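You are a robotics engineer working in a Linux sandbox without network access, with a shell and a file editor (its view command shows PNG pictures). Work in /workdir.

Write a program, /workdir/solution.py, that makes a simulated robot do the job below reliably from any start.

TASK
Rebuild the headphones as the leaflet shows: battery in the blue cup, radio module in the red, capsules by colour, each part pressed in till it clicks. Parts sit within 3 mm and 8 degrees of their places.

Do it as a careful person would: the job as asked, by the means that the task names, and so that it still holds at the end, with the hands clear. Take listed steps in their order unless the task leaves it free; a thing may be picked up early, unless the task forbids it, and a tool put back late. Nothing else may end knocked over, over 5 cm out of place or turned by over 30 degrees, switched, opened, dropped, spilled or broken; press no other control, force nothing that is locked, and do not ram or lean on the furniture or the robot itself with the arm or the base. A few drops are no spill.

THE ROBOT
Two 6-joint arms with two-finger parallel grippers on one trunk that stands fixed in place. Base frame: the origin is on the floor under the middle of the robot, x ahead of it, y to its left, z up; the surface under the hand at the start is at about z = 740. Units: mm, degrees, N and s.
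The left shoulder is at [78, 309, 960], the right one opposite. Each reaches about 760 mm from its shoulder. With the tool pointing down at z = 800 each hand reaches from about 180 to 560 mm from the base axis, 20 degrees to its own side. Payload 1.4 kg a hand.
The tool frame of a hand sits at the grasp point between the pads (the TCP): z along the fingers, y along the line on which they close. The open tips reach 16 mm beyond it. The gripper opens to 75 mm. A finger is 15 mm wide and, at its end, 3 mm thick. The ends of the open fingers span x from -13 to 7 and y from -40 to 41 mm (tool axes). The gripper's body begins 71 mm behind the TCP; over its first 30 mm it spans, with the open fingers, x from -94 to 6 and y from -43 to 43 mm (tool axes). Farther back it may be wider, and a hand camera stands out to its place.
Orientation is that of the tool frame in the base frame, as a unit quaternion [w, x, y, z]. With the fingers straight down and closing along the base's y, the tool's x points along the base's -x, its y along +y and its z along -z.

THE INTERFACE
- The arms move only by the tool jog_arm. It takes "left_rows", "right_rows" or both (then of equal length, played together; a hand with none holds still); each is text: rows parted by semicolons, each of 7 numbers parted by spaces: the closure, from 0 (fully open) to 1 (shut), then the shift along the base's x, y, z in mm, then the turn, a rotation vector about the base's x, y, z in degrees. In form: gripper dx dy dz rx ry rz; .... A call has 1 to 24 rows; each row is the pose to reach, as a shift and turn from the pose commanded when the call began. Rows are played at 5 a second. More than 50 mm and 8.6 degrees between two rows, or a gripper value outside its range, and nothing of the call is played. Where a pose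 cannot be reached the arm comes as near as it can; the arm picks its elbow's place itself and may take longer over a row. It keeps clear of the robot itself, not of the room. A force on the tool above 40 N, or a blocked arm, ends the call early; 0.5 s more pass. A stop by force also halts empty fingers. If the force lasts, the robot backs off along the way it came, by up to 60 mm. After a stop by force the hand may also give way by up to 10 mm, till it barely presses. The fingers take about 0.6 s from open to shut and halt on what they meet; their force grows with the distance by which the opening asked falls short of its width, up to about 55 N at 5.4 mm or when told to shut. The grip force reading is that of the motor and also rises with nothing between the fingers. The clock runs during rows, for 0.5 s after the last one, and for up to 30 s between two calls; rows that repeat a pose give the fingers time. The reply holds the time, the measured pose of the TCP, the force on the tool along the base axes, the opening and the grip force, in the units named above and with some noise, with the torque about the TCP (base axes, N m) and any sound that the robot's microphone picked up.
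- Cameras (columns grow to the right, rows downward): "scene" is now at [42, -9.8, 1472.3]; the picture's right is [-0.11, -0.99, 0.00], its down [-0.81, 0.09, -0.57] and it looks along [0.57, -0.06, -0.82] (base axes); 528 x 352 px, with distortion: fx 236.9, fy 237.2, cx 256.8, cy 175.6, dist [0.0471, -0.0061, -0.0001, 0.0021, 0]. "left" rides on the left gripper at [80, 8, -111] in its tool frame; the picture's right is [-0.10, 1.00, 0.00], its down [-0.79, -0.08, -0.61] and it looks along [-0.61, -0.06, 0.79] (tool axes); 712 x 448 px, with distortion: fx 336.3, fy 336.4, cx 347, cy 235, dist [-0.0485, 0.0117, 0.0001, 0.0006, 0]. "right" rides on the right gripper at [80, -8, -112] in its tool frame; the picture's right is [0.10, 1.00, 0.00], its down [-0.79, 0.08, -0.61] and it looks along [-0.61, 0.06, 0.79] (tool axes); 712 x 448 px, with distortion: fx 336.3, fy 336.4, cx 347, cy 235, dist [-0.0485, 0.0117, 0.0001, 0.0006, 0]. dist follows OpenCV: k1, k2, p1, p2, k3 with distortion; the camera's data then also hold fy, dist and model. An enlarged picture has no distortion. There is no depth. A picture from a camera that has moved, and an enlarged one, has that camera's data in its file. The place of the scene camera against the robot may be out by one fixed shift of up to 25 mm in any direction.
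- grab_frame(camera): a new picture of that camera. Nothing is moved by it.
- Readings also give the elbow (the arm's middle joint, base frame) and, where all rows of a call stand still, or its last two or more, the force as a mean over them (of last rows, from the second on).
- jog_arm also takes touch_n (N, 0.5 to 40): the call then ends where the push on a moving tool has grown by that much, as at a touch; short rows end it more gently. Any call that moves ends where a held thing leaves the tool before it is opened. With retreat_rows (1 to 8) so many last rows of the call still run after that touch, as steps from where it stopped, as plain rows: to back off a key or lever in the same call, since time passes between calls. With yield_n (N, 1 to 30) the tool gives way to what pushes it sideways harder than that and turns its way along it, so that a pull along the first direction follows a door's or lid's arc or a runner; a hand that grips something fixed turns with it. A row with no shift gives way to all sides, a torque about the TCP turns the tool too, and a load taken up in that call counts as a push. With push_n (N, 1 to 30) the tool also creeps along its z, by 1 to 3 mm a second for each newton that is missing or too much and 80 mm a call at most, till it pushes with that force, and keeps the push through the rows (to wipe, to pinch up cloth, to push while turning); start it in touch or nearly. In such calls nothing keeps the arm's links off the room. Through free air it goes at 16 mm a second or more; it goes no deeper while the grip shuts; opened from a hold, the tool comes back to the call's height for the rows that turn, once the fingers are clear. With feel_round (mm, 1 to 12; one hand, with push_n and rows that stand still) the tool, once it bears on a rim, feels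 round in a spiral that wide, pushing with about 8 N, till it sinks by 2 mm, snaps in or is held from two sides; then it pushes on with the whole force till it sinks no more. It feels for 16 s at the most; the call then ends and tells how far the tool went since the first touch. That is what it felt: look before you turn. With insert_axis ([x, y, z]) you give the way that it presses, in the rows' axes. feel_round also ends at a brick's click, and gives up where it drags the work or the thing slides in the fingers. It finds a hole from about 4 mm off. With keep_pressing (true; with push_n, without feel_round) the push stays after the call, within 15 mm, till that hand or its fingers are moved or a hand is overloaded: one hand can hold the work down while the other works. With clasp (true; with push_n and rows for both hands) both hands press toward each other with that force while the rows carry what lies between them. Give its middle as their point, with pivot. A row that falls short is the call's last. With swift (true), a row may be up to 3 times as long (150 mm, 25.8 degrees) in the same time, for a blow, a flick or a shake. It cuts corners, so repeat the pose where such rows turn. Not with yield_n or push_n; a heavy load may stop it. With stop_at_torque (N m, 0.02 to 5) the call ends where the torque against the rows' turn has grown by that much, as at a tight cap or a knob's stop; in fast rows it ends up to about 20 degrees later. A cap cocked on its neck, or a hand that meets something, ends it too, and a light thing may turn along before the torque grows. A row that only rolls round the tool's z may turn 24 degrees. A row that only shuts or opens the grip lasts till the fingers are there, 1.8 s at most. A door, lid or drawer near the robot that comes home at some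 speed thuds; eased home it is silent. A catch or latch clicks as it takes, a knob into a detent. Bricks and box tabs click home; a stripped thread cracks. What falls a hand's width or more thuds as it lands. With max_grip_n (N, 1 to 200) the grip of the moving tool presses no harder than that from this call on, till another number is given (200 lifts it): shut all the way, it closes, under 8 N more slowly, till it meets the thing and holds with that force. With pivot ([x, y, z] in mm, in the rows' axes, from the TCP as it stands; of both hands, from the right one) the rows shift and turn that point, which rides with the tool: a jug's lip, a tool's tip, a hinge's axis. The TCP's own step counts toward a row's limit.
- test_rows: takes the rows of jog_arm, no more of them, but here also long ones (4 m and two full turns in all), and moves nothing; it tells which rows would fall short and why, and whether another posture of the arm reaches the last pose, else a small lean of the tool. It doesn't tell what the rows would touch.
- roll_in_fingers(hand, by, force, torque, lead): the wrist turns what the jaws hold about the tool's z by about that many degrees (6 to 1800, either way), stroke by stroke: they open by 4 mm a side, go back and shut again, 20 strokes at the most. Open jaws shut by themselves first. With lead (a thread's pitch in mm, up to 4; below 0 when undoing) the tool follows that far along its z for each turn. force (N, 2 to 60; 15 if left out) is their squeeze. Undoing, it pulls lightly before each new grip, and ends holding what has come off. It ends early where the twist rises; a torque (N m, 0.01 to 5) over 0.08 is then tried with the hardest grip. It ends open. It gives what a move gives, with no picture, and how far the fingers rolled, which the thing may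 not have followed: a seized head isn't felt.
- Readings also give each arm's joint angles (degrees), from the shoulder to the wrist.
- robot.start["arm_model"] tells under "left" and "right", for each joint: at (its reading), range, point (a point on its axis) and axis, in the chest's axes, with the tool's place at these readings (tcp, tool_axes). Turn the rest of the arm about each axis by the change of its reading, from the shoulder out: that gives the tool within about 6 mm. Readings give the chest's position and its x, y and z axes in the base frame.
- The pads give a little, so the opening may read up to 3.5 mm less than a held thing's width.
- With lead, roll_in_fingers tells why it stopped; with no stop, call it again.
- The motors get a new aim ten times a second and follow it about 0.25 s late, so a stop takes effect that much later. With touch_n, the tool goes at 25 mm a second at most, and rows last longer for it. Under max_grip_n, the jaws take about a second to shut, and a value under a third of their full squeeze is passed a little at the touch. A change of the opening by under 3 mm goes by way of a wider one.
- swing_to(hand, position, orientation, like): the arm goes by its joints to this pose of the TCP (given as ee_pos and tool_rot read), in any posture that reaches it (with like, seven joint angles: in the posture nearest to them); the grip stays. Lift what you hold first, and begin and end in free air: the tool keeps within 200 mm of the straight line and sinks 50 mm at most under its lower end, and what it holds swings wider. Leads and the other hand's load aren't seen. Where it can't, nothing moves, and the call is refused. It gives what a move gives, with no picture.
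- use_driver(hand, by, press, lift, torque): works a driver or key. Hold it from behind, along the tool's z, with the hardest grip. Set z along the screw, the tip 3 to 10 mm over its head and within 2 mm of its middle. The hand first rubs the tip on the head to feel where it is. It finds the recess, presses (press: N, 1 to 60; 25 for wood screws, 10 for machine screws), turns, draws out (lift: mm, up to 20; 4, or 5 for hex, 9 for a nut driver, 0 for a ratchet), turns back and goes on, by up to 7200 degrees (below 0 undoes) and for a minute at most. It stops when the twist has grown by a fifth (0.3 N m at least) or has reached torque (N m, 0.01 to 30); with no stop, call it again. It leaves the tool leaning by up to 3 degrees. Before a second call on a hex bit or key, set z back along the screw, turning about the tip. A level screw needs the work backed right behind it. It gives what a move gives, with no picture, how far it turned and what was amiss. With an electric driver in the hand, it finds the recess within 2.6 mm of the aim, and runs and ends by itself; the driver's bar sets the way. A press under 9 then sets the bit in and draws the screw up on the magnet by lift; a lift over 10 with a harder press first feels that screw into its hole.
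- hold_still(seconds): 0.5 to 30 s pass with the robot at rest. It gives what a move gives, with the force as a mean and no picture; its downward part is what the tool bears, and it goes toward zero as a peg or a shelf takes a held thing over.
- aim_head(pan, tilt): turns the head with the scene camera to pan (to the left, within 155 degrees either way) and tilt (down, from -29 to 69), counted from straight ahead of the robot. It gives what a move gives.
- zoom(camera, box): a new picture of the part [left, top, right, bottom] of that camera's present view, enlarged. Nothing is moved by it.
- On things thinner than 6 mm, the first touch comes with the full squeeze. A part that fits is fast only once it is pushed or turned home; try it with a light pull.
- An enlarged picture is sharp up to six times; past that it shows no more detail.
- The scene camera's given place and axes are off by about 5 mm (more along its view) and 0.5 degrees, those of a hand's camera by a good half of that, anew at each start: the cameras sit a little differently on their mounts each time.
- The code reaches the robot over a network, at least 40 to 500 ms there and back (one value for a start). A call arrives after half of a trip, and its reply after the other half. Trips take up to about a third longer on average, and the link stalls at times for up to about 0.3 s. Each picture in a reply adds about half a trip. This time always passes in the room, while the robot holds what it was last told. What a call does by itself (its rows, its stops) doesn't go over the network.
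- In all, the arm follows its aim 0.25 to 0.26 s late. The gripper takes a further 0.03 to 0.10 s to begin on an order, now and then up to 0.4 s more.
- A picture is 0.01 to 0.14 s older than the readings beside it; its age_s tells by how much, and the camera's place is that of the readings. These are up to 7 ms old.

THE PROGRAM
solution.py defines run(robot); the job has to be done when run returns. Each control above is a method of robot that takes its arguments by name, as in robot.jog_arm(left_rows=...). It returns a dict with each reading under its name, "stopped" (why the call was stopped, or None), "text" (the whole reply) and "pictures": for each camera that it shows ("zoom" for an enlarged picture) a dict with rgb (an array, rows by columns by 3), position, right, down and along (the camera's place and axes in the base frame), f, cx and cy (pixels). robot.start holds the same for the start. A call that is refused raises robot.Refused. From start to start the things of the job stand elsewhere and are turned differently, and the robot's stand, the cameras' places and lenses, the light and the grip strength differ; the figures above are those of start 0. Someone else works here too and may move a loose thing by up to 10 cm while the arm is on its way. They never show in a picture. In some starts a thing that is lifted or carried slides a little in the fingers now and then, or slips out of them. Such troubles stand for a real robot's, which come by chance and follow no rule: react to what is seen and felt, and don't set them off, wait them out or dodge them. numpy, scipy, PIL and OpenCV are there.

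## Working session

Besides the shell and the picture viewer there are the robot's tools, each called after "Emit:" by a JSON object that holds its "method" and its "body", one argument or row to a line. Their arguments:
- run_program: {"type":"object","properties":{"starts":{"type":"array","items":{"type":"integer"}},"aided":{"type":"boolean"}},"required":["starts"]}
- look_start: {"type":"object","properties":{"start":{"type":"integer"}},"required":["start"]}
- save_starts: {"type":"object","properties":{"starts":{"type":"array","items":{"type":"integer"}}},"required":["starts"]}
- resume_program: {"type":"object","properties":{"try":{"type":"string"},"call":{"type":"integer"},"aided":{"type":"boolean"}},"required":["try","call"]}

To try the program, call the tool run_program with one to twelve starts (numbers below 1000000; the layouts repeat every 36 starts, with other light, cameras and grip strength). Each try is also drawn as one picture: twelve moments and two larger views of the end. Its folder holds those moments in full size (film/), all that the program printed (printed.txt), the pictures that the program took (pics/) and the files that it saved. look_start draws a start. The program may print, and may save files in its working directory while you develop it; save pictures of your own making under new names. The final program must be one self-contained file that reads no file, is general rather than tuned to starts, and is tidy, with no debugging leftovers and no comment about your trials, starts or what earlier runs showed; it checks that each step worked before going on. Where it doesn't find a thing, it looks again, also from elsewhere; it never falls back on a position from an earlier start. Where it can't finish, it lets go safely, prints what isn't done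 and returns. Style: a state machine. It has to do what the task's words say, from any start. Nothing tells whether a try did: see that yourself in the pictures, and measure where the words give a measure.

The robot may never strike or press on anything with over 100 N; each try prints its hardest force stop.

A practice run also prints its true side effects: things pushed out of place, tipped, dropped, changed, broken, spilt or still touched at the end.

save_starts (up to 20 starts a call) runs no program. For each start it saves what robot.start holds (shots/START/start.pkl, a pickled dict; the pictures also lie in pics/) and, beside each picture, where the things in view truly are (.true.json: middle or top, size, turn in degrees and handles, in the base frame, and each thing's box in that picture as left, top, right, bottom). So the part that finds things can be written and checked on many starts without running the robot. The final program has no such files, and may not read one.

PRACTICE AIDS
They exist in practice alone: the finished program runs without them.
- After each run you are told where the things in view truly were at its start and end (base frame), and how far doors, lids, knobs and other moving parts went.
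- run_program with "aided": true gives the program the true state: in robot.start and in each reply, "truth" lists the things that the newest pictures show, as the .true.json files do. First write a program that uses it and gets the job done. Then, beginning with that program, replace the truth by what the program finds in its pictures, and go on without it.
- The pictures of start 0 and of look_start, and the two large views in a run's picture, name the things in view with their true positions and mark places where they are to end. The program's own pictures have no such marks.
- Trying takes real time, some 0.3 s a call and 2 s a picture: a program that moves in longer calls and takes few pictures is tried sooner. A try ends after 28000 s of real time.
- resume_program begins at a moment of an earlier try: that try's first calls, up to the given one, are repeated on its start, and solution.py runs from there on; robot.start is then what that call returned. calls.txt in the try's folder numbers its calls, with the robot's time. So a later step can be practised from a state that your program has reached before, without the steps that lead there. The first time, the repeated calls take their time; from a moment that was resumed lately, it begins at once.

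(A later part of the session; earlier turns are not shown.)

Emit:
{"method": "run_program", "body": {
  "starts": [200,201,202,203,204,205,206,207,208,209,210,211],
  "aided": false
}}

```text
start 200: the program ran to its end; ended at 549 s after 397 calls; force stops 0; side effects: none; picture: runs/044_start200/film.png
truly, at the start (base frame, mm): bare headphone frame middle [562.0, -8.0, 753.0], turned -86.0 degrees; headphone battery middle [384.0, 59.0, 746.0], turned 116.0 degrees; radio module middle [378.0, -93.0, 746.0], turned -44.0 degrees; baffle ring middle [510.0, 184.0, 748.0], turned 78.0 degrees; blue speaker capsule middle [383.0, 275.0, 748.0], turned -163.0 degrees; ear pad middle [657.0, 187.0, 753.0], turned 0.0 degrees; baffle ring middle [453.0, -233.0, 748.0], turned -125.0 degrees; red speaker capsule middle [350.0, -271.0, 748.0], turned 10.0 degrees; ear pad middle [600.0, -214.0, 753.0], turned -3.0 degrees; headband cushion middle [394.0, 2.0, 753.0], turned 15.0 degrees; wheelhouse roof middle [495.0, -372.0, 751.0], turned -70.0 degrees; wheelhouse middle [480.0, -445.0, 755.0], turned -105.0 degrees; deckhouse middle [625.0, -415.0, 755.0], turned -28.0 degrees; blue tape gun middle [514.0, 449.0, 769.0], turned 10.0 degrees
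truly, at the end (base frame, mm): bare headphone frame middle [522.0, 134.0, 753.0], turned 5.0 degrees; baffle ring middle [464.0, 72.0, 769.0], turned -173.0 degrees; blue speaker capsule middle [464.0, 72.0, 778.0], turned 40.0 degrees; ear pad middle [464.0, 72.0, 788.0], turned 64.0 degrees; baffle ring middle [590.0, 84.0, 769.0], turned 22.0 degrees; red speaker capsule middle [590.0, 84.0, 778.0], turned 51.0 degrees; ear pad middle [590.0, 84.0, 788.0], turned 129.0 degrees; headband cushion middle [514.0, 222.0, 756.0], turned 5.0 degrees; brown carton back bottom flap middle [406.0, 690.0, 751.0], turned to 0.0 degrees (shut 90.0, open 0.0); wheelhouse middle [480.0, -445.0, 755.0], turned -105.0 degrees; blue tape gun middle [514.0, 449.0, 769.0], turned 10.0 degrees; wheelhouse roof middle [495.0, -372.0, 751.0], turned -70.0 degrees; brown carton back wall middle [490.0, 690.0, 751.0], turned to 178.0 degrees (shut 90.0, open 0.0); model sea base middle [522.0, -670.0, 756.0], turned -90.0 degrees; brown carton front bottom flap middle [406.0, 830.0, 742.0], turned to 0.0 degrees (shut 90.0, open 0.0); brown carton back top flap middle [574.0, 690.0, 751.0], turned to 0.0 degrees (shut 90.0, open 0.0)
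truly, parts that move: brown carton back bottom flap turns from 90 (shut) to 0 (open) degrees: 0 at the start, 0 to 0 on the way, 0 at the end; brown carton right wall turns from 90 (shut) to 0 (open) degrees: 2 at the start, 2 to 2 on the way, 2 at the end; brown carton back wall turns from 90 (shut) to 0 (open) degrees: 178 at the start, 178 to 178 on the way, 178 at the end; brown carton front bottom flap turns from 90 (shut) to 0 (open) degrees: 0 at the start, 0 to 0 on the way, 0 at the end; brown carton right bottom flap turns from 90 (shut) to 0 (open) degrees: -0 at the start, -0 to -0 on the way, -0 at the end; brown carton back top flap turns from 90 (shut) to 0 (open) degrees: 0 at the start, 0 to 0 on the way, 0 at the end
The headphones are rebuilt.

start 201: the program ran to its end; ended at 514 s after 374 calls; force stops 0; side effects: none; picture: runs/044_start201/film.png
truly, at the start (base frame, mm): bare headphone frame middle [577.0, -79.0, 753.0], turned -88.0 degrees; headphone battery middle [565.0, 64.0, 746.0], turned -151.0 degrees; radio module middle [456.0, -283.0, 746.0], turned -152.0 degrees; baffle ring middle [473.0, 104.0, 748.0], turned -9.0 degrees; blue speaker capsule middle [357.0, 79.0, 748.0], turned -121.0 degrees; ear pad middle [611.0, 161.0, 753.0], turned -33.0 degrees; baffle ring middle [359.0, -50.0, 748.0], turned 150.0 degrees; red speaker capsule middle [347.0, -265.0, 748.0], turned -45.0 degrees; ear pad middle [558.0, -265.0, 753.0], turned 175.0 degrees; headband cushion middle [335.0, -179.0, 753.0], turned -98.0 degrees; brown carton right bottom flap middle [410.0, 560.0, 744.0], turned to -0.0 degrees (shut 90.0, open 0.0); brown carton back bottom flap middle [406.0, 590.0, 751.0], turned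 to 0.0 degrees (shut 90.0, open 0.0); blue tape gun middle [514.0, 349.0, 769.0], turned 10.0 degrees; brown carton right wall middle [490.0, 560.0, 744.0], turned to 2.0 degrees (shut 90.0, open 0.0); brown carton back wall middle [490.0, 590.0, 751.0], turned to 178.0 degrees (shut 90.0, open 0.0); wheelhouse roof middle [495.0, -472.0, 751.0], turned -70.0 degrees
truly, at the end (base frame, mm): bare headphone frame middle [459.0, -145.0, 753.0], turned 175.0 degrees; baffle ring middle [526.0, -94.0, 769.0], turned -135.0 degrees; blue speaker capsule middle [526.0, -94.0, 778.0], turned 73.0 degrees; ear pad middle [526.0, -94.0, 788.0], turned -161.0 degrees; baffle ring middle [401.0, -84.0, 769.0], turned 109.0 degrees; red speaker capsule middle [401.0, -84.0, 778.0], turned 3.0 degrees; ear pad middle [401.0, -84.0, 788.0], turned 94.0 degrees; headband cushion middle [452.0, -233.0, 756.0], turned 175.0 degrees; brown carton back bottom flap middle [406.0, 590.0, 751.0], turned to 0.0 degrees (shut 90.0, open 0.0); wheelhouse middle [480.0, -545.0, 755.0], turned -105.0 degrees; wheelhouse roof middle [495.0, -472.0, 751.0], turned -70.0 degrees; brown carton back wall middle [490.0, 590.0, 751.0], turned to 178.0 degrees (shut 90.0, open 0.0); brown carton front bottom flap middle [406.0, 730.0, 742.0], turned to 0.0 degrees (shut 90.0, open 0.0); brown carton left bottom flap middle [410.0, 760.0, 748.0], turned to 0.0 degrees (shut 90.0, open 0.0); blue tape gun middle [514.0, 349.0, 769.0], turned 10.0 degrees; brown carton back top flap middle [574.0, 590.0, 751.0], turned to 0.0 degrees (shut 90.0, open 0.0)
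truly, parts that move: brown carton right bottom flap turns from 90 (shut) to 0 (open) degrees: -0 at the start, -0 to -0 on the way, -0 at the end; brown carton back bottom flap turns from 90 (shut) to 0 (open) degrees: 0 at the start, 0 to 0 on the way, 0 at the end; brown carton right wall turns from 90 (shut) to 0 (open) degrees: 2 at the start, 2 to 2 on the way, 2 at the end; brown carton back wall turns from 90 (shut) to 0 (open) degrees: 178 at the start, 178 to 178 on the way, 178 at the end; brown carton front bottom flap turns from 90 (shut) to 0 (open) degrees: 0 at the start, 0 to 0 on the way, 0 at the end; brown carton left bottom flap turns from 90 (shut) to 0 (open) degrees: 0 at the start, 0 to 0 on the way, 0 at the end; brown carton back top flap turns from 90 (shut) to 0 (open) degrees: 0 at the start, 0 to 0 on the way, 0 at the end
The headphones are rebuilt.

start 202: the program ran to its end; ended at 513 s after 375 calls; force stops 0; side effects: none; picture: runs/044_start202/film.png
truly, at the start (base frame, mm): bare headphone frame middle [504.0, -2.0, 753.0], turned -98.0 degrees; headphone battery middle [285.0, 69.0, 746.0], turned 52.0 degrees; radio module middle [398.0, -165.0, 746.0], turned 16.0 degrees; baffle ring middle [413.0, 257.0, 748.0], turned 74.0 degrees; blue speaker capsule middle [353.0, 149.0, 748.0], turned -7.0 degrees; ear pad middle [589.0, 231.0, 753.0], turned 115.0 degrees; baffle ring middle [414.0, -247.0, 748.0], turned 98.0 degrees; red speaker capsule middle [321.0, -137.0, 748.0], turned -80.0 degrees; ear pad middle [591.0, -276.0, 753.0], turned -170.0 degrees; headband cushion middle [311.0, -19.0, 753.0], turned -129.0 degrees; wheelhouse roof middle [445.0, -372.0, 751.0], turned -70.0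 degrees; wheelhouse middle [430.0, -445.0, 755.0], turned -105.0 degrees; deckhouse middle [575.0, -415.0, 755.0], turned -28.0 degrees
truly, at the end (base frame, mm): bare headphone frame middle [449.0, -87.0, 753.0], turned -131.0 degrees; baffle ring middle [448.0, -3.0, 769.0], turned -101.0 degrees; blue speaker capsule middle [448.0, -3.0, 778.0], turned 85.0 degrees; ear pad middle [448.0, -3.0, 788.0], turned 89.0 degrees; baffle ring middle [365.0, -98.0, 769.0], turned 169.0 degrees; red speaker capsule middle [365.0, -98.0, 778.0], turned -94.0 degrees; ear pad middle [365.0, -98.0, 788.0], turned 148.0 degrees; headband cushion middle [516.0, -145.0, 756.0], turned -131.0 degrees; wheelhouse middle [430.0, -445.0, 755.0], turned -105.0 degrees; brown carton right bottom flap middle [360.0, 660.0, 744.0], turned to -0.0 degrees (shut 90.0, open 0.0); brown carton back bottom flap middle [356.0, 690.0, 751.0], turned to 0.0 degrees (shut 90.0, open 0.0); blue tape gun middle [464.0, 449.0, 769.0], turned 10.0 degrees; brown carton right wall middle [440.0, 660.0, 744.0], turned to 2.0 degrees (shut 90.0, open 0.0); wheelhouse roof middle [445.0, -372.0, 751.0], turned -70.0 degrees; brown carton back wall middle [440.0, 690.0, 751.0], turned to 178.0 degrees (shut 90.0, open 0.0); model sea base middle [472.0, -670.0, 756.0], turned -90.0 degrees
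truly, parts that move: brown carton back bottom flap turns from 90 (shut) to 0 (open) degrees: 0 at the start, 0 to 0 on the way, 0 at the end; brown carton front bottom flap turns from 90 (shut) to 0 (open) degrees: 0 at the start, 0 to 0 on the way, 0 at the end; brown carton right bottom flap turns from 90 (shut) to 0 (open) degrees: -0 at the start, -0 to -0 on the way, -0 at the end; brown carton right wall turns from 90 (shut) to 0 (open) degrees: 2 at the start, 2 to 2 on the way, 2 at the end; brown carton back wall turns from 90 (shut) to 0 (open) degrees: 178 at the start, 178 to 178 on the way, 178 at the end; brown carton back top flap turns from 90 (shut) to 0 (open) degrees: 0 at the start, 0 to 0 on the way, 0 at the end
The headphones are rebuilt.

start 203: the program ran to its end; ended at 561 s after 375 calls; force stops 0; side effects: none; picture: runs/044_start203/film.png
truly, at the start (base frame, mm): bare headphone frame middle [451.0, 0.0, 753.0], turned -90.0 degrees; headphone battery middle [312.0, 152.0, 746.0], turned 168.0 degrees; radio module middle [320.0, -90.0, 746.0], turned -80.0 degrees; baffle ring middle [387.0, 284.0, 748.0], turned -42.0 degrees; blue speaker capsule middle [244.0, 320.0, 748.0], turned -99.0 degrees; ear pad middle [533.0, 198.0, 753.0], turned 7.0 degrees; baffle ring middle [334.0, -221.0, 748.0], turned 74.0 degrees; red speaker capsule middle [241.0, -230.0, 748.0], turned 68.0 degrees; ear pad middle [532.0, -177.0, 753.0], turned 168.0 degrees; headband cushion middle [266.0, -25.0, 753.0], turned 13.0 degrees; wheelhouse roof middle [395.0, -372.0, 751.0], turned -70.0 degrees; wheelhouse middle [380.0, -445.0, 755.0], turned -105.0 degrees; deckhouse middle [525.0, -415.0, 755.0], turned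 -28.0 degrees; headphone leaflet middle [717.0, -5.0, 873.0], turned -87.0 degrees
truly, at the end (base frame, mm): bare headphone frame middle [408.0, 90.0, 753.0], turned -43.0 degrees; baffle ring middle [324.0, 92.0, 769.0], turned 12.0 degrees; blue speaker capsule middle [324.0, 92.0, 778.0], turned -22.0 degrees; ear pad middle [324.0, 92.0, 788.0], turned 99.0 degrees; baffle ring middle [415.0, 6.0, 769.0], turned 166.0 degrees; red speaker capsule middle [415.0, 6.0, 778.0], turned 40.0 degrees; ear pad middle [415.0, 6.0, 788.0], turned 148.0 degrees; headband cushion middle [469.0, 154.0, 756.0], turned -44.0 degrees; wheelhouse middle [380.0, -445.0, 755.0], turned -105.0 degrees; brown carton right bottom flap middle [310.0, 660.0, 744.0], turned to -0.0 degrees (shut 90.0, open 0.0); brown carton back bottom flap middle [306.0, 690.0, 751.0], turned to 0.0 degrees (shut 90.0, open 0.0); blue tape gun middle [414.0, 449.0, 769.0], turned 10.0 degrees; brown carton right wall middle [390.0, 660.0, 744.0], turned to 2.0 degrees (shut 90.0, open 0.0); wheelhouse roof middle [395.0, -372.0, 751.0], turned -70.0 degrees; brown carton back wall middle [390.0, 690.0, 751.0], turned to 178.0 degrees (shut 90.0, open 0.0); model sea base middle [422.0, -670.0, 756.0], turned -90.0 degrees
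truly, parts that move: brown carton back bottom flap turns from 90 (shut) to 0 (open) degrees: 0 at the start, 0 to 0 on the way, 0 at the end; brown carton back wall turns from 90 (shut) to 0 (open) degrees: 178 at the start, 178 to 178 on the way, 178 at the end; brown carton right top flap turns from 90 (shut) to 0 (open) degrees: -0 at the start, -0 to -0 on the way, -0 at the end; brown carton back top flap turns from 90 (shut) to 0 (open) degrees: 0 at the start, 0 to 0 on the way, 0 at the end; brown carton right bottom flap turns from 90 (shut) to 0 (open) degrees: -0 at the start, -0 to -0 on the way, -0 at the end; brown carton right wall turns from 90 (shut) to 0 (open) degrees: 2 at the start, 2 to 2 on the way, 2 at the end
The headphones are rebuilt.

start 204: the program ran to its end; ended at 584 s after 400 calls; force stops 0; side effects: none; picture: runs/044_start204/film.png
truly, at the start (base frame, mm): bare headphone frame middle [601.0, 50.0, 753.0], turned -90.0 degrees; headphone battery middle [415.0, 215.0, 746.0], turned -137.0 degrees; radio module middle [384.0, -36.0, 746.0], turned 31.0 degrees; baffle ring middle [538.0, 241.0, 748.0], turned 45.0 degrees; blue speaker capsule middle [435.0, 327.0, 748.0], turned 164.0 degrees; ear pad middle [687.0, 247.0, 753.0], turned 89.0 degrees; baffle ring middle [517.0, -124.0, 748.0], turned -3.0 degrees; red speaker capsule middle [417.0, -140.0, 748.0], turned 101.0 degrees; ear pad middle [645.0, -157.0, 753.0], turned -144.0 degrees; headband cushion middle [481.0, -242.0, 753.0], turned 34.0 degrees; brown carton right bottom flap middle [460.0, 710.0, 744.0], turned to -0.0 degrees (shut 90.0, open 0.0); blue tape gun middle [564.0, 499.0, 769.0], turned 10.0 degrees; brown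 carton back bottom flap middle [456.0, 740.0, 751.0], turned to 0.0 degrees (shut 90.0, open 0.0); wheelhouse middle [530.0, -395.0, 755.0], turned -105.0 degrees; brown carton back wall middle [540.0, 740.0, 751.0], turned to 178.0 degrees (shut 90.0, open 0.0); wheelhouse roof middle [545.0, -322.0, 751.0], turned -70.0 degrees
truly, at the end (base frame, mm): bare headphone frame middle [500.0, -5.0, 753.0], turned -2.0 degrees; baffle ring middle [434.0, -58.0, 769.0], turned 145.0 degrees; blue speaker capsule middle [434.0, -58.0, 778.0], turned -137.0 degrees; ear pad middle [434.0, -58.0, 788.0], turned 144.0 degrees; baffle ring middle [560.0, -63.0, 769.0], turned 113.0 degrees; red speaker capsule middle [560.0, -63.0, 778.0], turned -121.0 degrees; ear pad middle [560.0, -63.0, 788.0], turned -23.0 degrees; headband cushion middle [503.0, 84.0, 756.0], turned -3.0 degrees; brown carton right bottom flap middle [460.0, 710.0, 744.0], turned to -0.0 degrees (shut 90.0, open 0.0); wheelhouse middle [530.0, -395.0, 755.0], turned -105.0 degrees; brown carton back bottom flap middle [456.0, 740.0, 751.0], turned to 0.0 degrees (shut 90.0, open 0.0); blue tape gun middle [564.0, 499.0, 769.0], turned 10.0 degrees; model sea base middle [572.0, -620.0, 756.0], turned -90.0 degrees; wheelhouse roof middle [545.0, -322.0, 751.0], turned -70.0 degrees; brown carton back wall middle [540.0, 740.0, 751.0], turned to 178.0 degrees (shut 90.0, open 0.0)
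truly, parts that move: brown carton right bottom flap turns from 90 (shut) to 0 (open) degrees: -0 at the start, -0 to -0 on the way, -0 at the end; brown carton back bottom flap turns from 90 (shut) to 0 (open) degrees: 0 at the start, 0 to 0 on the way, 0 at the end; brown carton back wall turns from 90 (shut) to 0 (open) degrees: 178 at the start, 178 to 178 on the way, 178 at the end; brown carton right wall turns from 90 (shut) to 0 (open) degrees: 2 at the start, 2 to 2 on the way, 2 at the end
The headphones are rebuilt.

start 205: the program ran to its end; ended at 256 s after 248 calls; force stops 0; side effects: none; picture: runs/044_start205/film.png
truly, at the start (base frame, mm): bare headphone frame middle [584.0, 36.0, 753.0], turned -87.0 degrees; headphone battery middle [385.0, 177.0, 746.0], turned 88.0 degrees; radio module middle [393.0, -79.0, 746.0], turned -130.0 degrees; baffle ring middle [494.0, 273.0, 748.0], turned -106.0 degrees; blue speaker capsule middle [399.0, 259.0, 748.0], turned -180.0 degrees; ear pad middle [648.0, 213.0, 753.0], turned -96.0 degrees; baffle ring middle [399.0, 40.0, 748.0], turned -63.0 degrees; red speaker capsule middle [362.0, -210.0, 748.0], turned 177.0 degrees; ear pad middle [582.0, -166.0, 753.0], turned 168.0 degrees; headband cushion middle [438.0, -162.0, 753.0], turned -51.0 degrees; wheelhouse middle [480.0, -395.0, 755.0], turned -105.0 degrees; wheelhouse roof middle [495.0, -322.0, 751.0], turned -70.0 degrees; model sea base middle [522.0, -620.0, 756.0], turned -90.0 degrees; blue tape gun middle [514.0, 499.0, 769.0], turned 10.0 degrees; brown carton right bottom flap middle [410.0, 710.0, 744.0], turned to -0.0 degrees (shut 90.0, open 0.0); brown carton back bottom flap middle [406.0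, 740.0, 751.0], turned to 0.0 degrees (shut 90.0, open 0.0)
truly, at the end (base frame, mm): bare headphone frame middle [467.0, -74.0, 753.0], turned -129.0 degrees; headphone battery middle [464.0, 11.0, 751.0], turned 51.0 degrees; radio module middle [384.0, -87.0, 751.0], turned -130.0 degrees; baffle ring middle [494.0, 273.0, 748.0], turned -106.0 degrees; blue speaker capsule middle [399.0, 259.0, 748.0], turned -180.0 degrees; ear pad middle [648.0, 213.0, 753.0], turned -96.0 degrees; baffle ring middle [367.0, 31.0, 748.0], turned -88.0 degrees; red speaker capsule middle [362.0, -210.0, 748.0], turned 177.0 degrees; ear pad middle [581.0, -173.0, 753.0], turned 174.0 degrees; headband cushion middle [419.0, -179.0, 753.0], turned -44.0 degrees; wheelhouse middle [480.0, -395.0, 755.0], turned -105.0 degrees; blue tape gun middle [514.0, 499.0, 769.0], turned 10.0 degrees; brown carton back bottom flap middle [406.0, 740.0, 751.0], turned to 0.0 degrees (shut 90.0, open 0.0); model sea base middle [522.0, -620.0, 756.0], turned -90.0 degrees; wheelhouse roof middle [495.0, -322.0, 751.0], turned -70.0 degrees; brown carton back wall middle [490.0, 740.0, 751.0], turned to 178.0 degrees (shut 90.0, open 0.0)
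truly, parts that move: brown carton right bottom flap turns from 90 (shut) to 0 (open) degrees: -0 at the start, -0 to -0 on the way, -0 at the end; brown carton back bottom flap turns from 90 (shut) to 0 (open) degrees: 0 at the start, 0 to 0 on the way, 0 at the end; brown carton right wall turns from 90 (shut) to 0 (open) degrees: 2 at the start, 2 to 2 on the way, 2 at the end; brown carton back wall turns from 90 (shut) to 0 (open) degrees: 178 at the start, 178 to 178 on the way, 178 at the end; brown carton back top flap turns from 90 (shut) to 0 (open) degrees: 0 at the start, 0 to 0 on the way, 0 at the end
Not done: radio module (red), baffle ring (blue), baffle ring (red), blue capsule (blue), red capsule (red), ear pad (blue), ear pad (red), cushion (band)

start 206: the program ran to its end; ended at 569 s after 366 calls; force stops 0; side effects: none; picture: runs/044_start206/film.png
truly, at the start (base frame, mm): bare headphone frame middle [471.0, -9.0, 753.0], turned -98.0 degrees; headphone battery middle [287.0, 36.0, 746.0], turned 42.0 degrees; radio module middle [290.0, -113.0, 746.0], turned -173.0 degrees; baffle ring middle [381.0, 228.0, 748.0], turned -1.0 degrees; blue speaker capsule middle [261.0, 183.0, 748.0], turned -104.0 degrees; ear pad middle [507.0, 222.0, 753.0], turned -50.0 degrees; baffle ring middle [389.0, -321.0, 748.0], turned 90.0 degrees; red speaker capsule middle [322.0, -185.0, 748.0], turned -22.0 degrees; ear pad middle [522.0, -250.0, 753.0], turned 106.0 degrees; headband cushion middle [277.0, -41.0, 753.0], turned -96.0 degrees; wheelhouse roof middle [395.0, -422.0, 751.0], turned -70.0 degrees; wheelhouse middle [380.0, -495.0, 755.0], turned -105.0 degrees; deckhouse middle [525.0, -465.0, 755.0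], turned -28.0 degrees; blue tape gun middle [414.0, 399.0, 769.0], turned 10.0 degrees; headphone leaflet middle [726.0, -48.0, 873.0], turned -96.0 degrees
truly, at the end (base frame, mm): bare headphone frame middle [474.0, -10.0, 753.0], turned -99.0 degrees; baffle ring middle [429.0, 61.0, 769.0], turned 23.0 degrees; blue speaker capsule middle [429.0, 61.0, 778.0], turned -27.0 degrees; ear pad middle [429.0, 61.0, 788.0], turned -108.0 degrees; baffle ring middle [409.0, -63.0, 769.0], turned 69.0 degrees; red speaker capsule middle [409.0, -63.0, 778.0], turned -70.0 degrees; ear pad middle [409.0, -63.0, 788.0], turned 109.0 degrees; headband cushion middle [562.0, -24.0, 756.0], turned -99.0 degrees; wheelhouse middle [380.0, -495.0, 755.0], turned -105.0 degrees; brown carton back bottom flap middle [306.0, 640.0, 751.0], turned to 0.0 degrees (shut 90.0, open 0.0); brown carton right wall middle [390.0, 610.0, 744.0], turned to 2.0 degrees (shut 90.0, open 0.0); wheelhouse roof middle [395.0, -422.0, 751.0], turned -70.0 degrees; brown carton back wall middle [390.0, 640.0, 751.0], turned to 178.0 degrees (shut 90.0, open 0.0); blue tape gun middle [414.0, 399.0, 769.0], turned 10.0 degrees; brown carton back top flap middle [474.0, 640.0, 751.0], turned to 0.0 degrees (shut 90.0, open 0.0); model sea base middle [422.0, -720.0, 756.0], turned -90.0 degrees
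truly, parts that move: brown carton back bottom flap turns from 90 (shut) to 0 (open) degrees: 0 at the start, 0 to 0 on the way, 0 at the end; brown carton back wall turns from 90 (shut) to 0 (open) degrees: 178 at the start, 178 to 178 on the way, 178 at the end; brown carton right top flap turns from 90 (shut) to 0 (open) degrees: -0 at the start, -0 to -0 on the way, -0 at the end; brown carton back top flap turns from 90 (shut) to 0 (open) degrees: 0 at the start, 0 to 0 on the way, 0 at the end; brown carton right wall turns from 90 (shut) to 0 (open) degrees: 2 at the start, 2 to 2 on the way, 2 at the end; brown carton right bottom flap turns from 90 (shut) to 0 (open) degrees: -0 at the start, -0 to -0 on the way, -0 at the end; brown carton front bottom flap turns from 90 (shut) to 0 (open) degrees: 0 at the start, 0 to 0 on the way, 0 at the end
The headphones are rebuilt.

start 207: the program ran to its end; ended at 778 s after 498 calls; force stops 0; side effects: none; picture: runs/044_start207/film.png
truly, at the start (base frame, mm): bare headphone frame middle [568.0, -96.0, 753.0], turned -8.0 degrees; headphone battery middle [512.0, 119.0, 746.0], turned -126.0 degrees; radio module middle [401.0, -186.0, 746.0], turned 110.0 degrees; baffle ring middle [513.0, 207.0, 748.0], turned 98.0 degrees; blue speaker capsule middle [399.0, 215.0, 748.0], turned -74.0 degrees; ear pad middle [662.0, 152.0, 753.0], turned 111.0 degrees; baffle ring middle [540.0, -280.0, 748.0], turned 25.0 degrees; red speaker capsule middle [407.0, -263.0, 748.0], turned -101.0 degrees; ear pad middle [689.0, -291.0, 753.0], turned 147.0 degrees; headband cushion middle [419.0, -70.0, 753.0], turned -86.0 degrees; brown carton right bottom flap middle [460.0, 610.0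, 744.0], turned to -0.0 degrees (shut 90.0, open 0.0); blue tape gun middle [564.0, 399.0, 769.0], turned 10.0 degrees; brown carton back bottom flap middle [456.0, 640.0, 751.0], turned to 0.0 degrees (shut 90.0, open 0.0); brown carton back wall middle [540.0, 640.0, 751.0], turned to 178.0 degrees (shut 90.0, open 0.0); wheelhouse roof middle [545.0, -422.0, 751.0], turned -70.0 degrees; wheelhouse middle [530.0, -495.0, 755.0], turned -105.0 degrees
truly, at the end (base frame, mm): bare headphone frame middle [545.0, -72.0, 753.0], turned 9.0 degrees; baffle ring middle [616.0, -117.0, 769.0], turned 10.0 degrees; blue speaker capsule middle [492.0, -137.0, 778.0], turned 157.0 degrees; ear pad middle [492.0, -137.0, 788.0], turned 30.0 degrees; baffle ring middle [492.0, -137.0, 769.0], turned 73.0 degrees; red speaker capsule middle [616.0, -117.0, 778.0], turned -53.0 degrees; ear pad middle [616.0, -117.0, 788.0], turned 125.0 degrees; headband cushion middle [530.0, 15.0, 756.0], turned 9.0 degrees; brown carton right bottom flap middle [460.0, 610.0, 744.0], turned to -0.0 degrees (shut 90.0, open 0.0); brown carton back bottom flap middle [456.0, 640.0, 751.0], turned to 0.0 degrees (shut 90.0, open 0.0); wheelhouse middle [530.0, -495.0, 755.0], turned -105.0 degrees; wheelhouse roof middle [545.0, -422.0, 751.0], turned -70.0 degrees; brown carton back wall middle [540.0, 640.0, 751.0], turned to 178.0 degrees (shut 90.0, open 0.0); brown carton front bottom flap middle [456.0, 780.0, 742.0], turned to 0.0 degrees (shut 90.0, open 0.0); blue tape gun middle [564.0, 399.0, 769.0], turned 10.0 degrees; brown carton left bottom flap middle [460.0, 810.0, 748.0], turned to 0.0 degrees (shut 90.0, open 0.0)
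truly, parts that move: brown carton right bottom flap turns from 90 (shut) to 0 (open) degrees: -0 at the start, -0 to -0 on the way, -0 at the end; brown carton back bottom flap turns from 90 (shut) to 0 (open) degrees: 0 at the start, 0 to 0 on the way, 0 at the end; brown carton back wall turns from 90 (shut) to 0 (open) degrees: 178 at the start, 178 to 178 on the way, 178 at the end; brown carton front bottom flap turns from 90 (shut) to 0 (open) degrees: 0 at the start, 0 to 0 on the way, 0 at the end; brown carton left bottom flap turns from 90 (shut) to 0 (open) degrees: 0 at the start, 0 to 0 on the way, 0 at the end; brown carton right wall turns from 90 (shut) to 0 (open) degrees: 2 at the start, 2 to 2 on the way, 2 at the end; brown carton back top flap turns from 90 (shut) to 0 (open) degrees: 0 at the start, 0 to 0 on the way, 0 at the end
The baffle ring has left the fingers and is looked for.
The headphones are rebuilt.

start 208: the program ran to its end; ended at 560 s after 368 calls; force stops 0; side effects: none; picture: runs/044_start208/film.png
truly, at the start (base frame, mm): bare headphone frame middle [538.0, 14.0, 753.0], turned -178.0 degrees; headphone battery middle [365.0, 86.0, 746.0], turned 64.0 degrees; radio module middle [297.0, -85.0, 746.0], turned 89.0 degrees; baffle ring middle [440.0, 188.0, 748.0], turned -10.0 degrees; blue speaker capsule middle [338.0, 220.0, 748.0], turned 128.0 degrees; ear pad middle [582.0, 230.0, 753.0], turned -42.0 degrees; baffle ring middle [450.0, -181.0, 748.0], turned 172.0 degrees; red speaker capsule middle [342.0, -190.0, 748.0], turned -89.0 degrees; ear pad middle [580.0, -161.0, 753.0], turned -81.0 degrees; headband cushion middle [325.0, -7.0, 753.0], turned 135.0 degrees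; wheelhouse roof middle [445.0, -372.0, 751.0], turned -70.0 degrees; wheelhouse middle [430.0, -445.0, 755.0], turned -105.0 degrees; deckhouse middle [575.0, -415.0, 755.0], turned -28.0 degrees
truly, at the end (base frame, mm): bare headphone frame middle [542.0, 15.0, 753.0], turned -179.0 degrees; baffle ring middle [604.0, 72.0, 769.0], turned -24.0 degrees; blue speaker capsule middle [604.0, 72.0, 778.0], turned -173.0 degrees; ear pad middle [604.0, 72.0, 788.0], turned -21.0 degrees; baffle ring middle [478.0, 70.0, 769.0], turned 166.0 degrees; red speaker capsule middle [478.0, 70.0, 778.0], turned -104.0 degrees; ear pad middle [478.0, 70.0, 788.0], turned -68.0 degrees; headband cushion middle [543.0, -73.0, 756.0], turned -180.0 degrees; wheelhouse middle [430.0, -445.0, 755.0], turned -105.0 degrees; brown carton back bottom flap middle [356.0, 690.0, 751.0], turned to 0.0 degrees (shut 90.0, open 0.0); blue tape gun middle [464.0, 449.0, 769.0], turned 10.0 degrees; wheelhouse roof middle [445.0, -372.0, 751.0], turned -70.0 degrees; brown carton back wall middle [440.0, 690.0, 751.0], turned to 178.0 degrees (shut 90.0, open 0.0); model sea base middle [472.0, -670.0, 756.0], turned -90.0 degrees; brown carton back top flap middle [524.0, 690.0, 751.0], turned to 0.0 degrees (shut 90.0, open 0.0); brown carton front bottom flap middle [356.0, 830.0, 742.0], turned to 0.0 degrees (shut 90.0, open 0.0)
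truly, parts that move: brown carton back bottom flap turns from 90 (shut) to 0 (open) degrees: 0 at the start, 0 to 0 on the way, 0 at the end; brown carton right wall turns from 90 (shut) to 0 (open) degrees: 2 at the start, 2 to 2 on the way, 2 at the end; brown carton back wall turns from 90 (shut) to 0 (open) degrees: 178 at the start, 178 to 178 on the way, 178 at the end; brown carton back top flap turns from 90 (shut) to 0 (open) degrees: 0 at the start, 0 to 0 on the way, 0 at the end; brown carton right bottom flap turns from 90 (shut) to 0 (open) degrees: -0 at the start, -0 to -0 on the way, -0 at the end; brown carton front bottom flap turns from 90 (shut) to 0 (open) degrees: 0 at the start, 0 to 0 on the way, 0 at the end
The headphones are rebuilt.

start 209: the program ran to its end; ended at 701 s after 419 calls; force stops 0; side effects: none; picture: runs/044_start209/film.png
truly, at the start (base frame, mm): bare headphone frame middle [602.0, 35.0, 753.0], turned -69.0 degrees; headphone battery middle [436.0, -36.0, 746.0], turned -118.0 degrees; radio module middle [450.0, -240.0, 746.0], turned 175.0 degrees; baffle ring middle [521.0, 283.0, 748.0], turned -79.0 degrees; blue speaker capsule middle [410.0, 215.0, 748.0], turned 136.0 degrees; ear pad middle [660.0, 291.0, 753.0], turned 91.0 degrees; baffle ring middle [545.0, -210.0, 748.0], turned 117.0 degrees; red speaker capsule middle [414.0, -189.0, 748.0], turned -85.0 degrees; ear pad middle [690.0, -209.0, 753.0], turned 59.0 degrees; headband cushion middle [376.0, -39.0, 753.0], turned 114.0 degrees; brown carton right bottom flap middle [460.0, 660.0, 744.0], turned to -0.0 degrees (shut 90.0, open 0.0); blue tape gun middle [564.0, 449.0, 769.0], turned 10.0 degrees; brown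 carton back bottom flap middle [456.0, 690.0, 751.0], turned to 0.0 degrees (shut 90.0, open 0.0); brown carton right wall middle [540.0, 660.0, 744.0], turned to 2.0 degrees (shut 90.0, open 0.0); brown carton back wall middle [540.0, 690.0, 751.0], turned to 178.0 degrees (shut 90.0, open 0.0); wheelhouse roof middle [545.0, -372.0, 751.0], turned -70.0 degrees
truly, at the end (base frame, mm): bare headphone frame middle [526.0, -105.0, 753.0], turned 36.0 degrees; baffle ring middle [508.0, -187.0, 769.0], turned 39.0 degrees; blue speaker capsule middle [508.0, -187.0, 778.0], turned -163.0 degrees; ear pad middle [508.0, -187.0, 788.0], turned -156.0 degrees; baffle ring middle [610.0, -112.0, 769.0], turned -130.0 degrees; red speaker capsule middle [610.0, -112.0, 778.0], turned 74.0 degrees; ear pad middle [610.0, -112.0, 788.0], turned -162.0 degrees; headband cushion middle [473.0, -33.0, 756.0], turned 36.0 degrees; brown carton right bottom flap middle [460.0, 660.0, 744.0], turned to -0.0 degrees (shut 90.0, open 0.0); brown carton back bottom flap middle [456.0, 690.0, 751.0], turned to 0.0 degrees (shut 90.0, open 0.0); wheelhouse middle [530.0, -445.0, 755.0], turned -105.0 degrees; brown carton right wall middle [540.0, 660.0, 744.0], turned to 2.0 degrees (shut 90.0, open 0.0); wheelhouse roof middle [545.0, -372.0, 751.0], turned -70.0 degrees; blue tape gun middle [564.0, 449.0, 769.0], turned 10.0 degrees; brown carton back wall middle [540.0, 690.0, 751.0], turned to 178.0 degrees (shut 90.0, open 0.0); model sea base middle [572.0, -670.0, 756.0], turned -90.0 degrees
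truly, parts that move: brown carton right bottom flap turns from 90 (shut) to 0 (open) degrees: -0 at the start, -0 to -0 on the way, -0 at the end; brown carton back bottom flap turns from 90 (shut) to 0 (open) degrees: 0 at the start, 0 to 0 on the way, 0 at the end; brown carton right wall turns from 90 (shut) to 0 (open) degrees: 2 at the start, 2 to 2 on the way, 2 at the end; brown carton back wall turns from 90 (shut) to 0 (open) degrees: 178 at the start, 178 to 178 on the way, 178 at the end; brown carton front bottom flap turns from 90 (shut) to 0 (open) degrees: 0 at the start, 0 to 0 on the way, 0 at the end; brown carton back top flap turns from 90 (shut) to 0 (open) degrees: 0 at the start, 0 to 0 on the way, 0 at the end
The headphones are rebuilt.

start 210: the program ran to its end; ended at 688 s after 476 calls; force stops 0; side effects: none; picture: runs/044_start210/film.png
truly, at the start (base frame, mm): bare headphone frame middle [592.0, 115.0, 753.0], turned -85.0 degrees; headphone battery middle [327.0, 273.0, 746.0], turned -136.0 degrees; radio module middle [341.0, -92.0, 746.0], turned -49.0 degrees; baffle ring middle [417.0, 235.0, 748.0], turned -79.0 degrees; blue speaker capsule middle [365.0, 342.0, 748.0], turned -115.0 degrees; ear pad middle [664.0, 376.0, 753.0], turned -155.0 degrees; baffle ring middle [505.0, -63.0, 748.0], turned 178.0 degrees; red speaker capsule middle [422.0, 7.0, 748.0], turned -94.0 degrees; ear pad middle [625.0, -111.0, 753.0], turned -89.0 degrees; headband cushion middle [483.0, 369.0, 753.0], turned 45.0 degrees; wheelhouse roof middle [495.0, -272.0, 751.0], turned -70.0 degrees; wheelhouse middle [480.0, -345.0, 755.0], turned -105.0 degrees
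truly, at the end (base frame, mm): bare headphone frame middle [499.0, 182.0, 753.0], turned 6.0 degrees; baffle ring middle [443.0, 119.0, 769.0], turned 26.0 degrees; blue speaker capsule middle [443.0, 119.0, 778.0], turned 92.0 degrees; ear pad middle [443.0, 119.0, 788.0], turned -109.0 degrees; baffle ring middle [568.0, 133.0, 769.0], turned -96.0 degrees; red speaker capsule middle [568.0, 133.0, 778.0], turned -37.0 degrees; ear pad middle [568.0, 133.0, 788.0], turned 23.0 degrees; headband cushion middle [490.0, 270.0, 756.0], turned 6.0 degrees; blue tape gun middle [514.0, 549.0, 769.0], turned 10.0 degrees; model sea base middle [522.0, -570.0, 756.0], turned -90.0 degrees; wheelhouse middle [480.0, -345.0, 755.0], turned -105.0 degrees; brown carton right bottom flap middle [410.0, 760.0, 744.0], turned to -0.0 degrees (shut 90.0, open 0.0); brown carton back bottom flap middle [406.0, 790.0, 751.0], turned to 0.0 degrees (shut 90.0, open 0.0); brown carton right wall middle [490.0, 760.0, 744.0], turned to 2.0 degrees (shut 90.0, open 0.0); wheelhouse roof middle [495.0, -272.0, 751.0], turned -70.0 degrees; brown carton back wall middle [490.0, 790.0, 751.0], turned to 178.0 degrees (shut 90.0, open 0.0)
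truly, parts that move: brown carton back bottom flap turns from 90 (shut) to 0 (open) degrees: 0 at the start, 0 to 0 on the way, 0 at the end; brown carton right wall turns from 90 (shut) to 0 (open) degrees: 2 at the start, 2 to 2 on the way, 2 at the end; brown carton right bottom flap turns from 90 (shut) to 0 (open) degrees: -0 at the start, -0 to -0 on the way, -0 at the end; brown carton back wall turns from 90 (shut) to 0 (open) degrees: 178 at the start, 178 to 178 on the way, 178 at the end
The headphones are rebuilt.

start 211: the program ran to its end; ended at 592 s after 395 calls; force stops 0; side effects: none; picture: runs/044_start211/film.png
truly, at the start (base frame, mm): bare headphone frame middle [517.0, 8.0, 753.0], turned -92.0 degrees; headphone battery middle [358.0, 192.0, 746.0], turned 88.0 degrees; radio module middle [327.0, -20.0, 746.0], turned -101.0 degrees; baffle ring middle [446.0, 200.0, 748.0], turned 108.0 degrees; blue speaker capsule middle [318.0, 296.0, 748.0], turned 60.0 degrees; ear pad middle [582.0, 231.0, 753.0], turned -142.0 degrees; baffle ring middle [451.0, -178.0, 748.0], turned 73.0 degrees; red speaker capsule middle [328.0, -121.0, 748.0], turned 178.0 degrees; ear pad middle [608.0, -173.0, 753.0], turned -87.0 degrees; headband cushion middle [317.0, 98.0, 753.0], turned 35.0 degrees; wheelhouse roof middle [445.0, -372.0, 751.0], turned -70.0 degrees; wheelhouse middle [430.0, -445.0, 755.0], turned -105.0 degrees; blue tape gun middle [464.0, 449.0, 769.0], turned 10.0 degrees
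truly, at the end (base frame, mm): bare headphone frame middle [422.0, 18.0, 753.0], turned -28.0 degrees; baffle ring middle [341.0, -2.0, 769.0], turned -114.0 degrees; blue speaker capsule middle [341.0, -2.0, 778.0], turned -15.0 degrees; ear pad middle [341.0, -2.0, 788.0], turned -122.0 degrees; baffle ring middle [452.0, -61.0, 769.0], turned -172.0 degrees; red speaker capsule middle [452.0, -61.0, 778.0], turned -76.0 degrees; ear pad middle [452.0, -61.0, 788.0], turned -53.0 degrees; headband cushion middle [464.0, 96.0, 756.0], turned -28.0 degrees; brown carton right bottom flap middle [360.0, 660.0, 744.0], turned to -0.0 degrees (shut 90.0, open 0.0); wheelhouse middle [430.0, -445.0, 755.0], turned -105.0 degrees; brown carton back bottom flap middle [356.0, 690.0, 751.0], turned to 0.0 degrees (shut 90.0, open 0.0); blue tape gun middle [464.0, 449.0, 769.0], turned 10.0 degrees; brown carton right wall middle [440.0, 660.0, 744.0], turned to 2.0 degrees (shut 90.0, open 0.0); wheelhouse roof middle [445.0, -372.0, 751.0], turned -70.0 degrees; brown carton back wall middle [440.0, 690.0, 751.0], turned to 178.0 degrees (shut 90.0, open 0.0); model sea base middle [472.0, -670.0, 756.0], turned -90.0 degrees
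truly, parts that move: brown carton right wall turns from 90 (shut) to 0 (open) degrees: 2 at the start, 2 to 2 on the way, 2 at the end; brown carton back wall turns from 90 (shut) to 0 (open) degrees: 178 at the start, 178 to 178 on the way, 178 at the end; brown carton right bottom flap turns from 90 (shut) to 0 (open) degrees: -0 at the start, -0 to -0 on the way, -0 at the end; brown carton back bottom flap turns from 90 (shut) to 0 (open) degrees: 0 at the start, 0 to 0 on the way, 0 at the end; brown carton back top flap turns from 90 (shut) to 0 (open) degrees: 0 at the start, 0 to 0 on the way, 0 at the end
The headphones are rebuilt.
```

```bash
cd /workdir/runs/044_start205; ls pics | tr '\n' ' '; echo; cat printed.txt | cut -c1-200; awk '{printf "%s:%s:%s ",$1,$2,substr($4,1,3)}' calls.txt | cut -c1-4500
```

```text
000_left.json 000_left.png 000_right.json 000_right.png 000_scene.json 000_scene.png 005_scene.json 005_scene.png 006_zoom.json 006_zoom.png 007_zoom.json 007_zoom.png 008_zoom.json 008_zoom.png 009_zoom.json 009_zoom.png 014_left.json 014_left.png 019_left.json 019_left.png 025_left.json 025_left.png 034_right.json 034_right.png 038_right.json 038_right.png 043_right.json 043_right.png 052_left.json 052_left.png 056_left.json 056_left.png 062_left.json 062_left.png 067_left.json 067_left.png 070_left.json 070_left.png 074_left.json 074_left.png 089_left.json 089_left.png 097_right.json 097_right.png 100_right.json 100_right.png 106_right.json 106_right.png 123_right.json 123_right.png 128_right.json 128_right.png 131_right.json 131_right.png 137_right.json 137_right.png 141_right.json 141_right.png 144_right.json 144_right.png 148_right.json 148_right.png 151_right.json 151_right.png 154_right.json 154_right.png 157_right.json 157_right.png 161_right.json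 161_right.png 167_right.json 167_right.png 182_right.json 182_right.png 186_scene.json 186_scene.png 187_zoom.json 187_zoom.png 188_zoom.json 188_zoom.png 189_zoom.json 189_zoom.png 190_zoom.json 190_zoom.png 191_scene.json 191_scene.png 192_zoom.json 192_zoom.png 193_zoom.json 193_zoom.png 194_zoom.json 194_zoom.png 195_zoom.json 195_zoom.png 196_scene.json 196_scene.png 197_zoom.json 197_zoom.png 198_zoom.json 198_zoom.png 199_zoom.json 199_zoom.png 200_zoom.json 200_zoom.png 201_scene.json 201_scene.png 202_zoom.json 202_zoom.png 203_zoom.json 203_zoom.png 204_zoom.json 204_zoom.png 205_zoom.json 205_zoom.png 206_scene.json 206_scene.png 207_zoom.json 207_zoom.png 208_zoom.json 208_zoom.png 209_zoom.json 209_zoom.png 210_zoom.json 210_zoom.png 211_scene.json 211_scene.png 212_zoom.json 212_zoom.png 213_zoom.json 213_zoom.png 214_zoom.json 214_zoom.png 215_zoom.json 215_zoom.png 216_scene.json 216_scene.png 217_zoom.json 217_zoom.png 218_zoom.json 218_zoom.png 219_zoom.json 219_zoom.png 220_zoom.json 220_zoom.png 221_scene.json 221_scene.png 222_zoom.json 222_zoom.png 223_zoom.json 223_zoom.png 224_zoom.json 224_zoom.png 225_zoom.json 225_zoom.png 226_scene.json 226_scene.png 227_zoom.json 227_zoom.png 228_zoom.json 228_zoom.png 229_zoom.json 229_zoom.png 230_zoom.json 230_zoom.png 231_scene.json 231_scene.png 232_zoom.json 232_zoom.png 233_zoom.json 233_zoom.png 234_zoom.json 234_zoom.png 235_zoom.json 235_zoom.png 236_scene.json 236_scene.png 237_zoom.json 237_zoom.png 238_zoom.json 238_zoom.png 239_zoom.json 239_zoom.png 240_zoom.json 240_zoom.png 241_scene.json 241_scene.png 242_zoom.json 242_zoom.png 243_zoom.json 243_zoom.png 244_zoom.json 244_zoom.png 245_zoom.json 245_zoom.png 246_scene.json 246_scene.png 247_zoom.json 247_zoom.png 248_zoom.json 248_zoom.png 249_zoom.json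 249_zoom.png 250_zoom.json 250_zoom.png 251_scene.json 251_scene.png 252_zoom.json 252_zoom.png 253_zoom.json 253_zoom.png 254_zoom.json 254_zoom.png 255_zoom.json 255_zoom.png 256_scene.json 256_scene.png 257_zoom.json 257_zoom.png 258_zoom.json 258_zoom.png 259_zoom.json 259_zoom.png 260_zoom.json 260_zoom.png 261_scene.json 261_scene.png 262_zoom.json 262_zoom.png 263_zoom.json 263_zoom.png 264_zoom.json 264_zoom.png 265_zoom.json 265_zoom.png 266_scene.json 266_scene.png 267_zoom.json 267_zoom.png 268_zoom.json 268_zoom.png 269_zoom.json 269_zoom.png 270_zoom.json 270_zoom.png 271_scene.json 271_scene.png 272_zoom.json 272_zoom.png 273_zoom.json 273_zoom.png 274_zoom.json 274_zoom.png 275_zoom.json 275_zoom.png 
Not done: radio module (red), baffle ring (blue), baffle ring (red), blue capsule (blue), red capsule (red), ear pad (blue), ear pad (red), cushion (band)
1:1.1:aim 2:4.2:jog 3:7.2:jog 4:7.3:gra 5:7.5:zoo 6:7.6:zoo 7:7.8:zoo 8:8.0:zoo 9:21.9:jog 10:23.1:jog 11:24.3:hol 12:24.4:gra 13:26.1:jog 14:30.1:jog 15:31.2:hol 16:31.3:gra 17:32.5:jog 18:37.9:jog 19:38.8:jog 20:39.9:hol 21:40.0:gra 22:41.8:jog 23:47.2:jog 24:48.5:jog 25:53.9:jog 26:55.7:jog 27:56.8:hol 28:56.9:gra 29:61.9:jog 30:63.0:hol 31:63.1:gra 32:64.3:jog 33:69.8:jog 34:70.9:hol 35:71.0:gra 36:72.8:jog 37:78.2:jog 38:80.0:jog 39:85.6:jog 40:86.8:jog 41:87.9:hol 42:88.0:gra 43:89.7:jog 44:90.8:hol 45:90.9:gra 46:93.1:jog 47:94.5:jog 48:95.9:jog 49:97.0:hol 50:97.1:gra 51:98.2:jog 52:101.1:jog 53:102.2:hol 54:102.3:gra 55:104.7:jog 56:105.9:hol 57:106.0:gra 58:106.9:jog 59:108.1:hol 60:108.2:gra 61:109.1:jog 62:109.9:jog 63:110.7:jog 64:111.5:jog 65:112.4:jog 66:113.2:jog 67:114.0:jog 68:114.8:jog 69:115.8:jog 70:117.5:jog 71:119.3:jog 72:120.4:hol 73:120.5:gra 74:122.7:jog 75:128.1:jog 76:129.2:jog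 77:134.6:jog 78:135.8:hol 79:135.9:gra 80:137.5:jog 81:138.6:hol 82:138.7:gra 83:140.8:jog 84:142.3:jog 85:143.7:jog 86:144.8:hol 87:144.9:gra 88:146.0:jog 89:149.2:jog 90:150.3:jog 91:153.5:jog 92:154.5:jog 93:155.7:jog 94:156.9:jog 95:158.2:jog 96:159.4:jog 97:160.2:jog 98:161.0:jog 99:162.4:jog 100:164.3:jog 101:165.3:hol 102:165.5:gra 103:167.1:jog 104:171.5:jog 105:172.6:hol 106:172.7:gra 107:174.9:jog 108:176.0:hol 109:176.1:gra 110:178.6:jog 111:180.0:jog 112:181.4:jog 113:182.6:hol 114:182.7:gra 115:183.8:jog 116:187.0:jog 117:188.1:hol 118:188.2:gra 119:189.2:jog 120:190.2:hol 121:190.4:gra 122:191.8:jog 123:192.9:hol 124:193.0:gra 125:194.4:jog 126:195.5:hol 127:195.6:gra 128:198.4:jog 129:199.6:hol 130:199.7:gra 131:200.7:jog 132:201.8:hol 133:201.9:gra 134:203.1:jog 135:204.2:hol 136:204.3:gra 137:205.9:jog 138:206.7:jog 139:207.8:jog 140:208.8:jog 141:209.9:hol 142:210.0:gra 143:213.9:jog 144:214.8:jog 145:215.9:jog 146:217.2:jog 147:218.4:jog 148:219.6:jog 149:220.7:jog 150:221.7:jog 151:222.7:jog 152:224.2:jog 153:226.0:jog 154:227.1:hol 155:227.2:gra 156:229.4:jog 157:234.8:jog 158:236.6:jog 159:236.7:gra 160:236.8:zoo 161:237.0:zoo 162:237.2:zoo 163:237.3:zoo 164:239.7:gra 165:239.8:zoo 166:240.0:zoo 167:240.2:zoo 168:240.4:zoo 169:240.7:gra 170:240.9:zoo 171:241.1:zoo 172:241.2:zoo 173:241.4:zoo 174:241.7:gra 175:241.8:zoo 176:242.0:zoo 177:242.1:zoo 178:242.3:zoo 179:242.6:gra 180:242.8:zoo 181:242.9:zoo 182:243.1:zoo 183:243.3:zoo 184:243.6:gra 185:243.8:zoo 186:243.9:zoo 187:244.1:zoo 188:244.2:zoo 189:244.6:gra 190:244.7:zoo 191:244.9:zoo 192:245.0:zoo 193:245.2:zoo 194:245.5:gra 195:245.7:zoo 196:245.8:zoo 197:246.0:zoo 198:246.2:zoo 199:246.5:gra 200:246.6:zoo 201:246.8:zoo 202:246.9:zoo 203:247.1:zoo 204:247.4:gra 205:247.6:zoo 206:247.8:zoo 207:247.9:zoo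 208:248.1:zoo 209:248.4:gra 210:248.6:zoo 211:248.7:zoo 212:248.9:zoo 213:249.0:zoo 214:249.4:gra 215:249.5:zoo 216:249.7:zoo 217:249.9:zoo 218:250.0:zoo 219:250.3:gra 220:250.5:zoo 221:250.7:zoo 222:250.9:zoo 223:251.0:zoo 224:251.4:gra 225:251.5:zoo 226:251.7:zoo 227:251.8:zoo 228:252.0:zoo 229:252.3:gra 230:252.5:zoo 231:252.7:zoo 232:252.9:zoo 233:253.1:zoo 234:253.4:gra 235:253.6:zoo 236:253.8:zoo 237:253.9:zoo 238:254.1:zoo 239:254.5:gra 240:254.6:zoo 241:254.8:zoo 242:254.9:zoo 243:255.1:zoo 244:255.4:gra 245:255.6:zoo 246:255.8:zoo 247:256.0:zoo 248:256.1:zoo 
```

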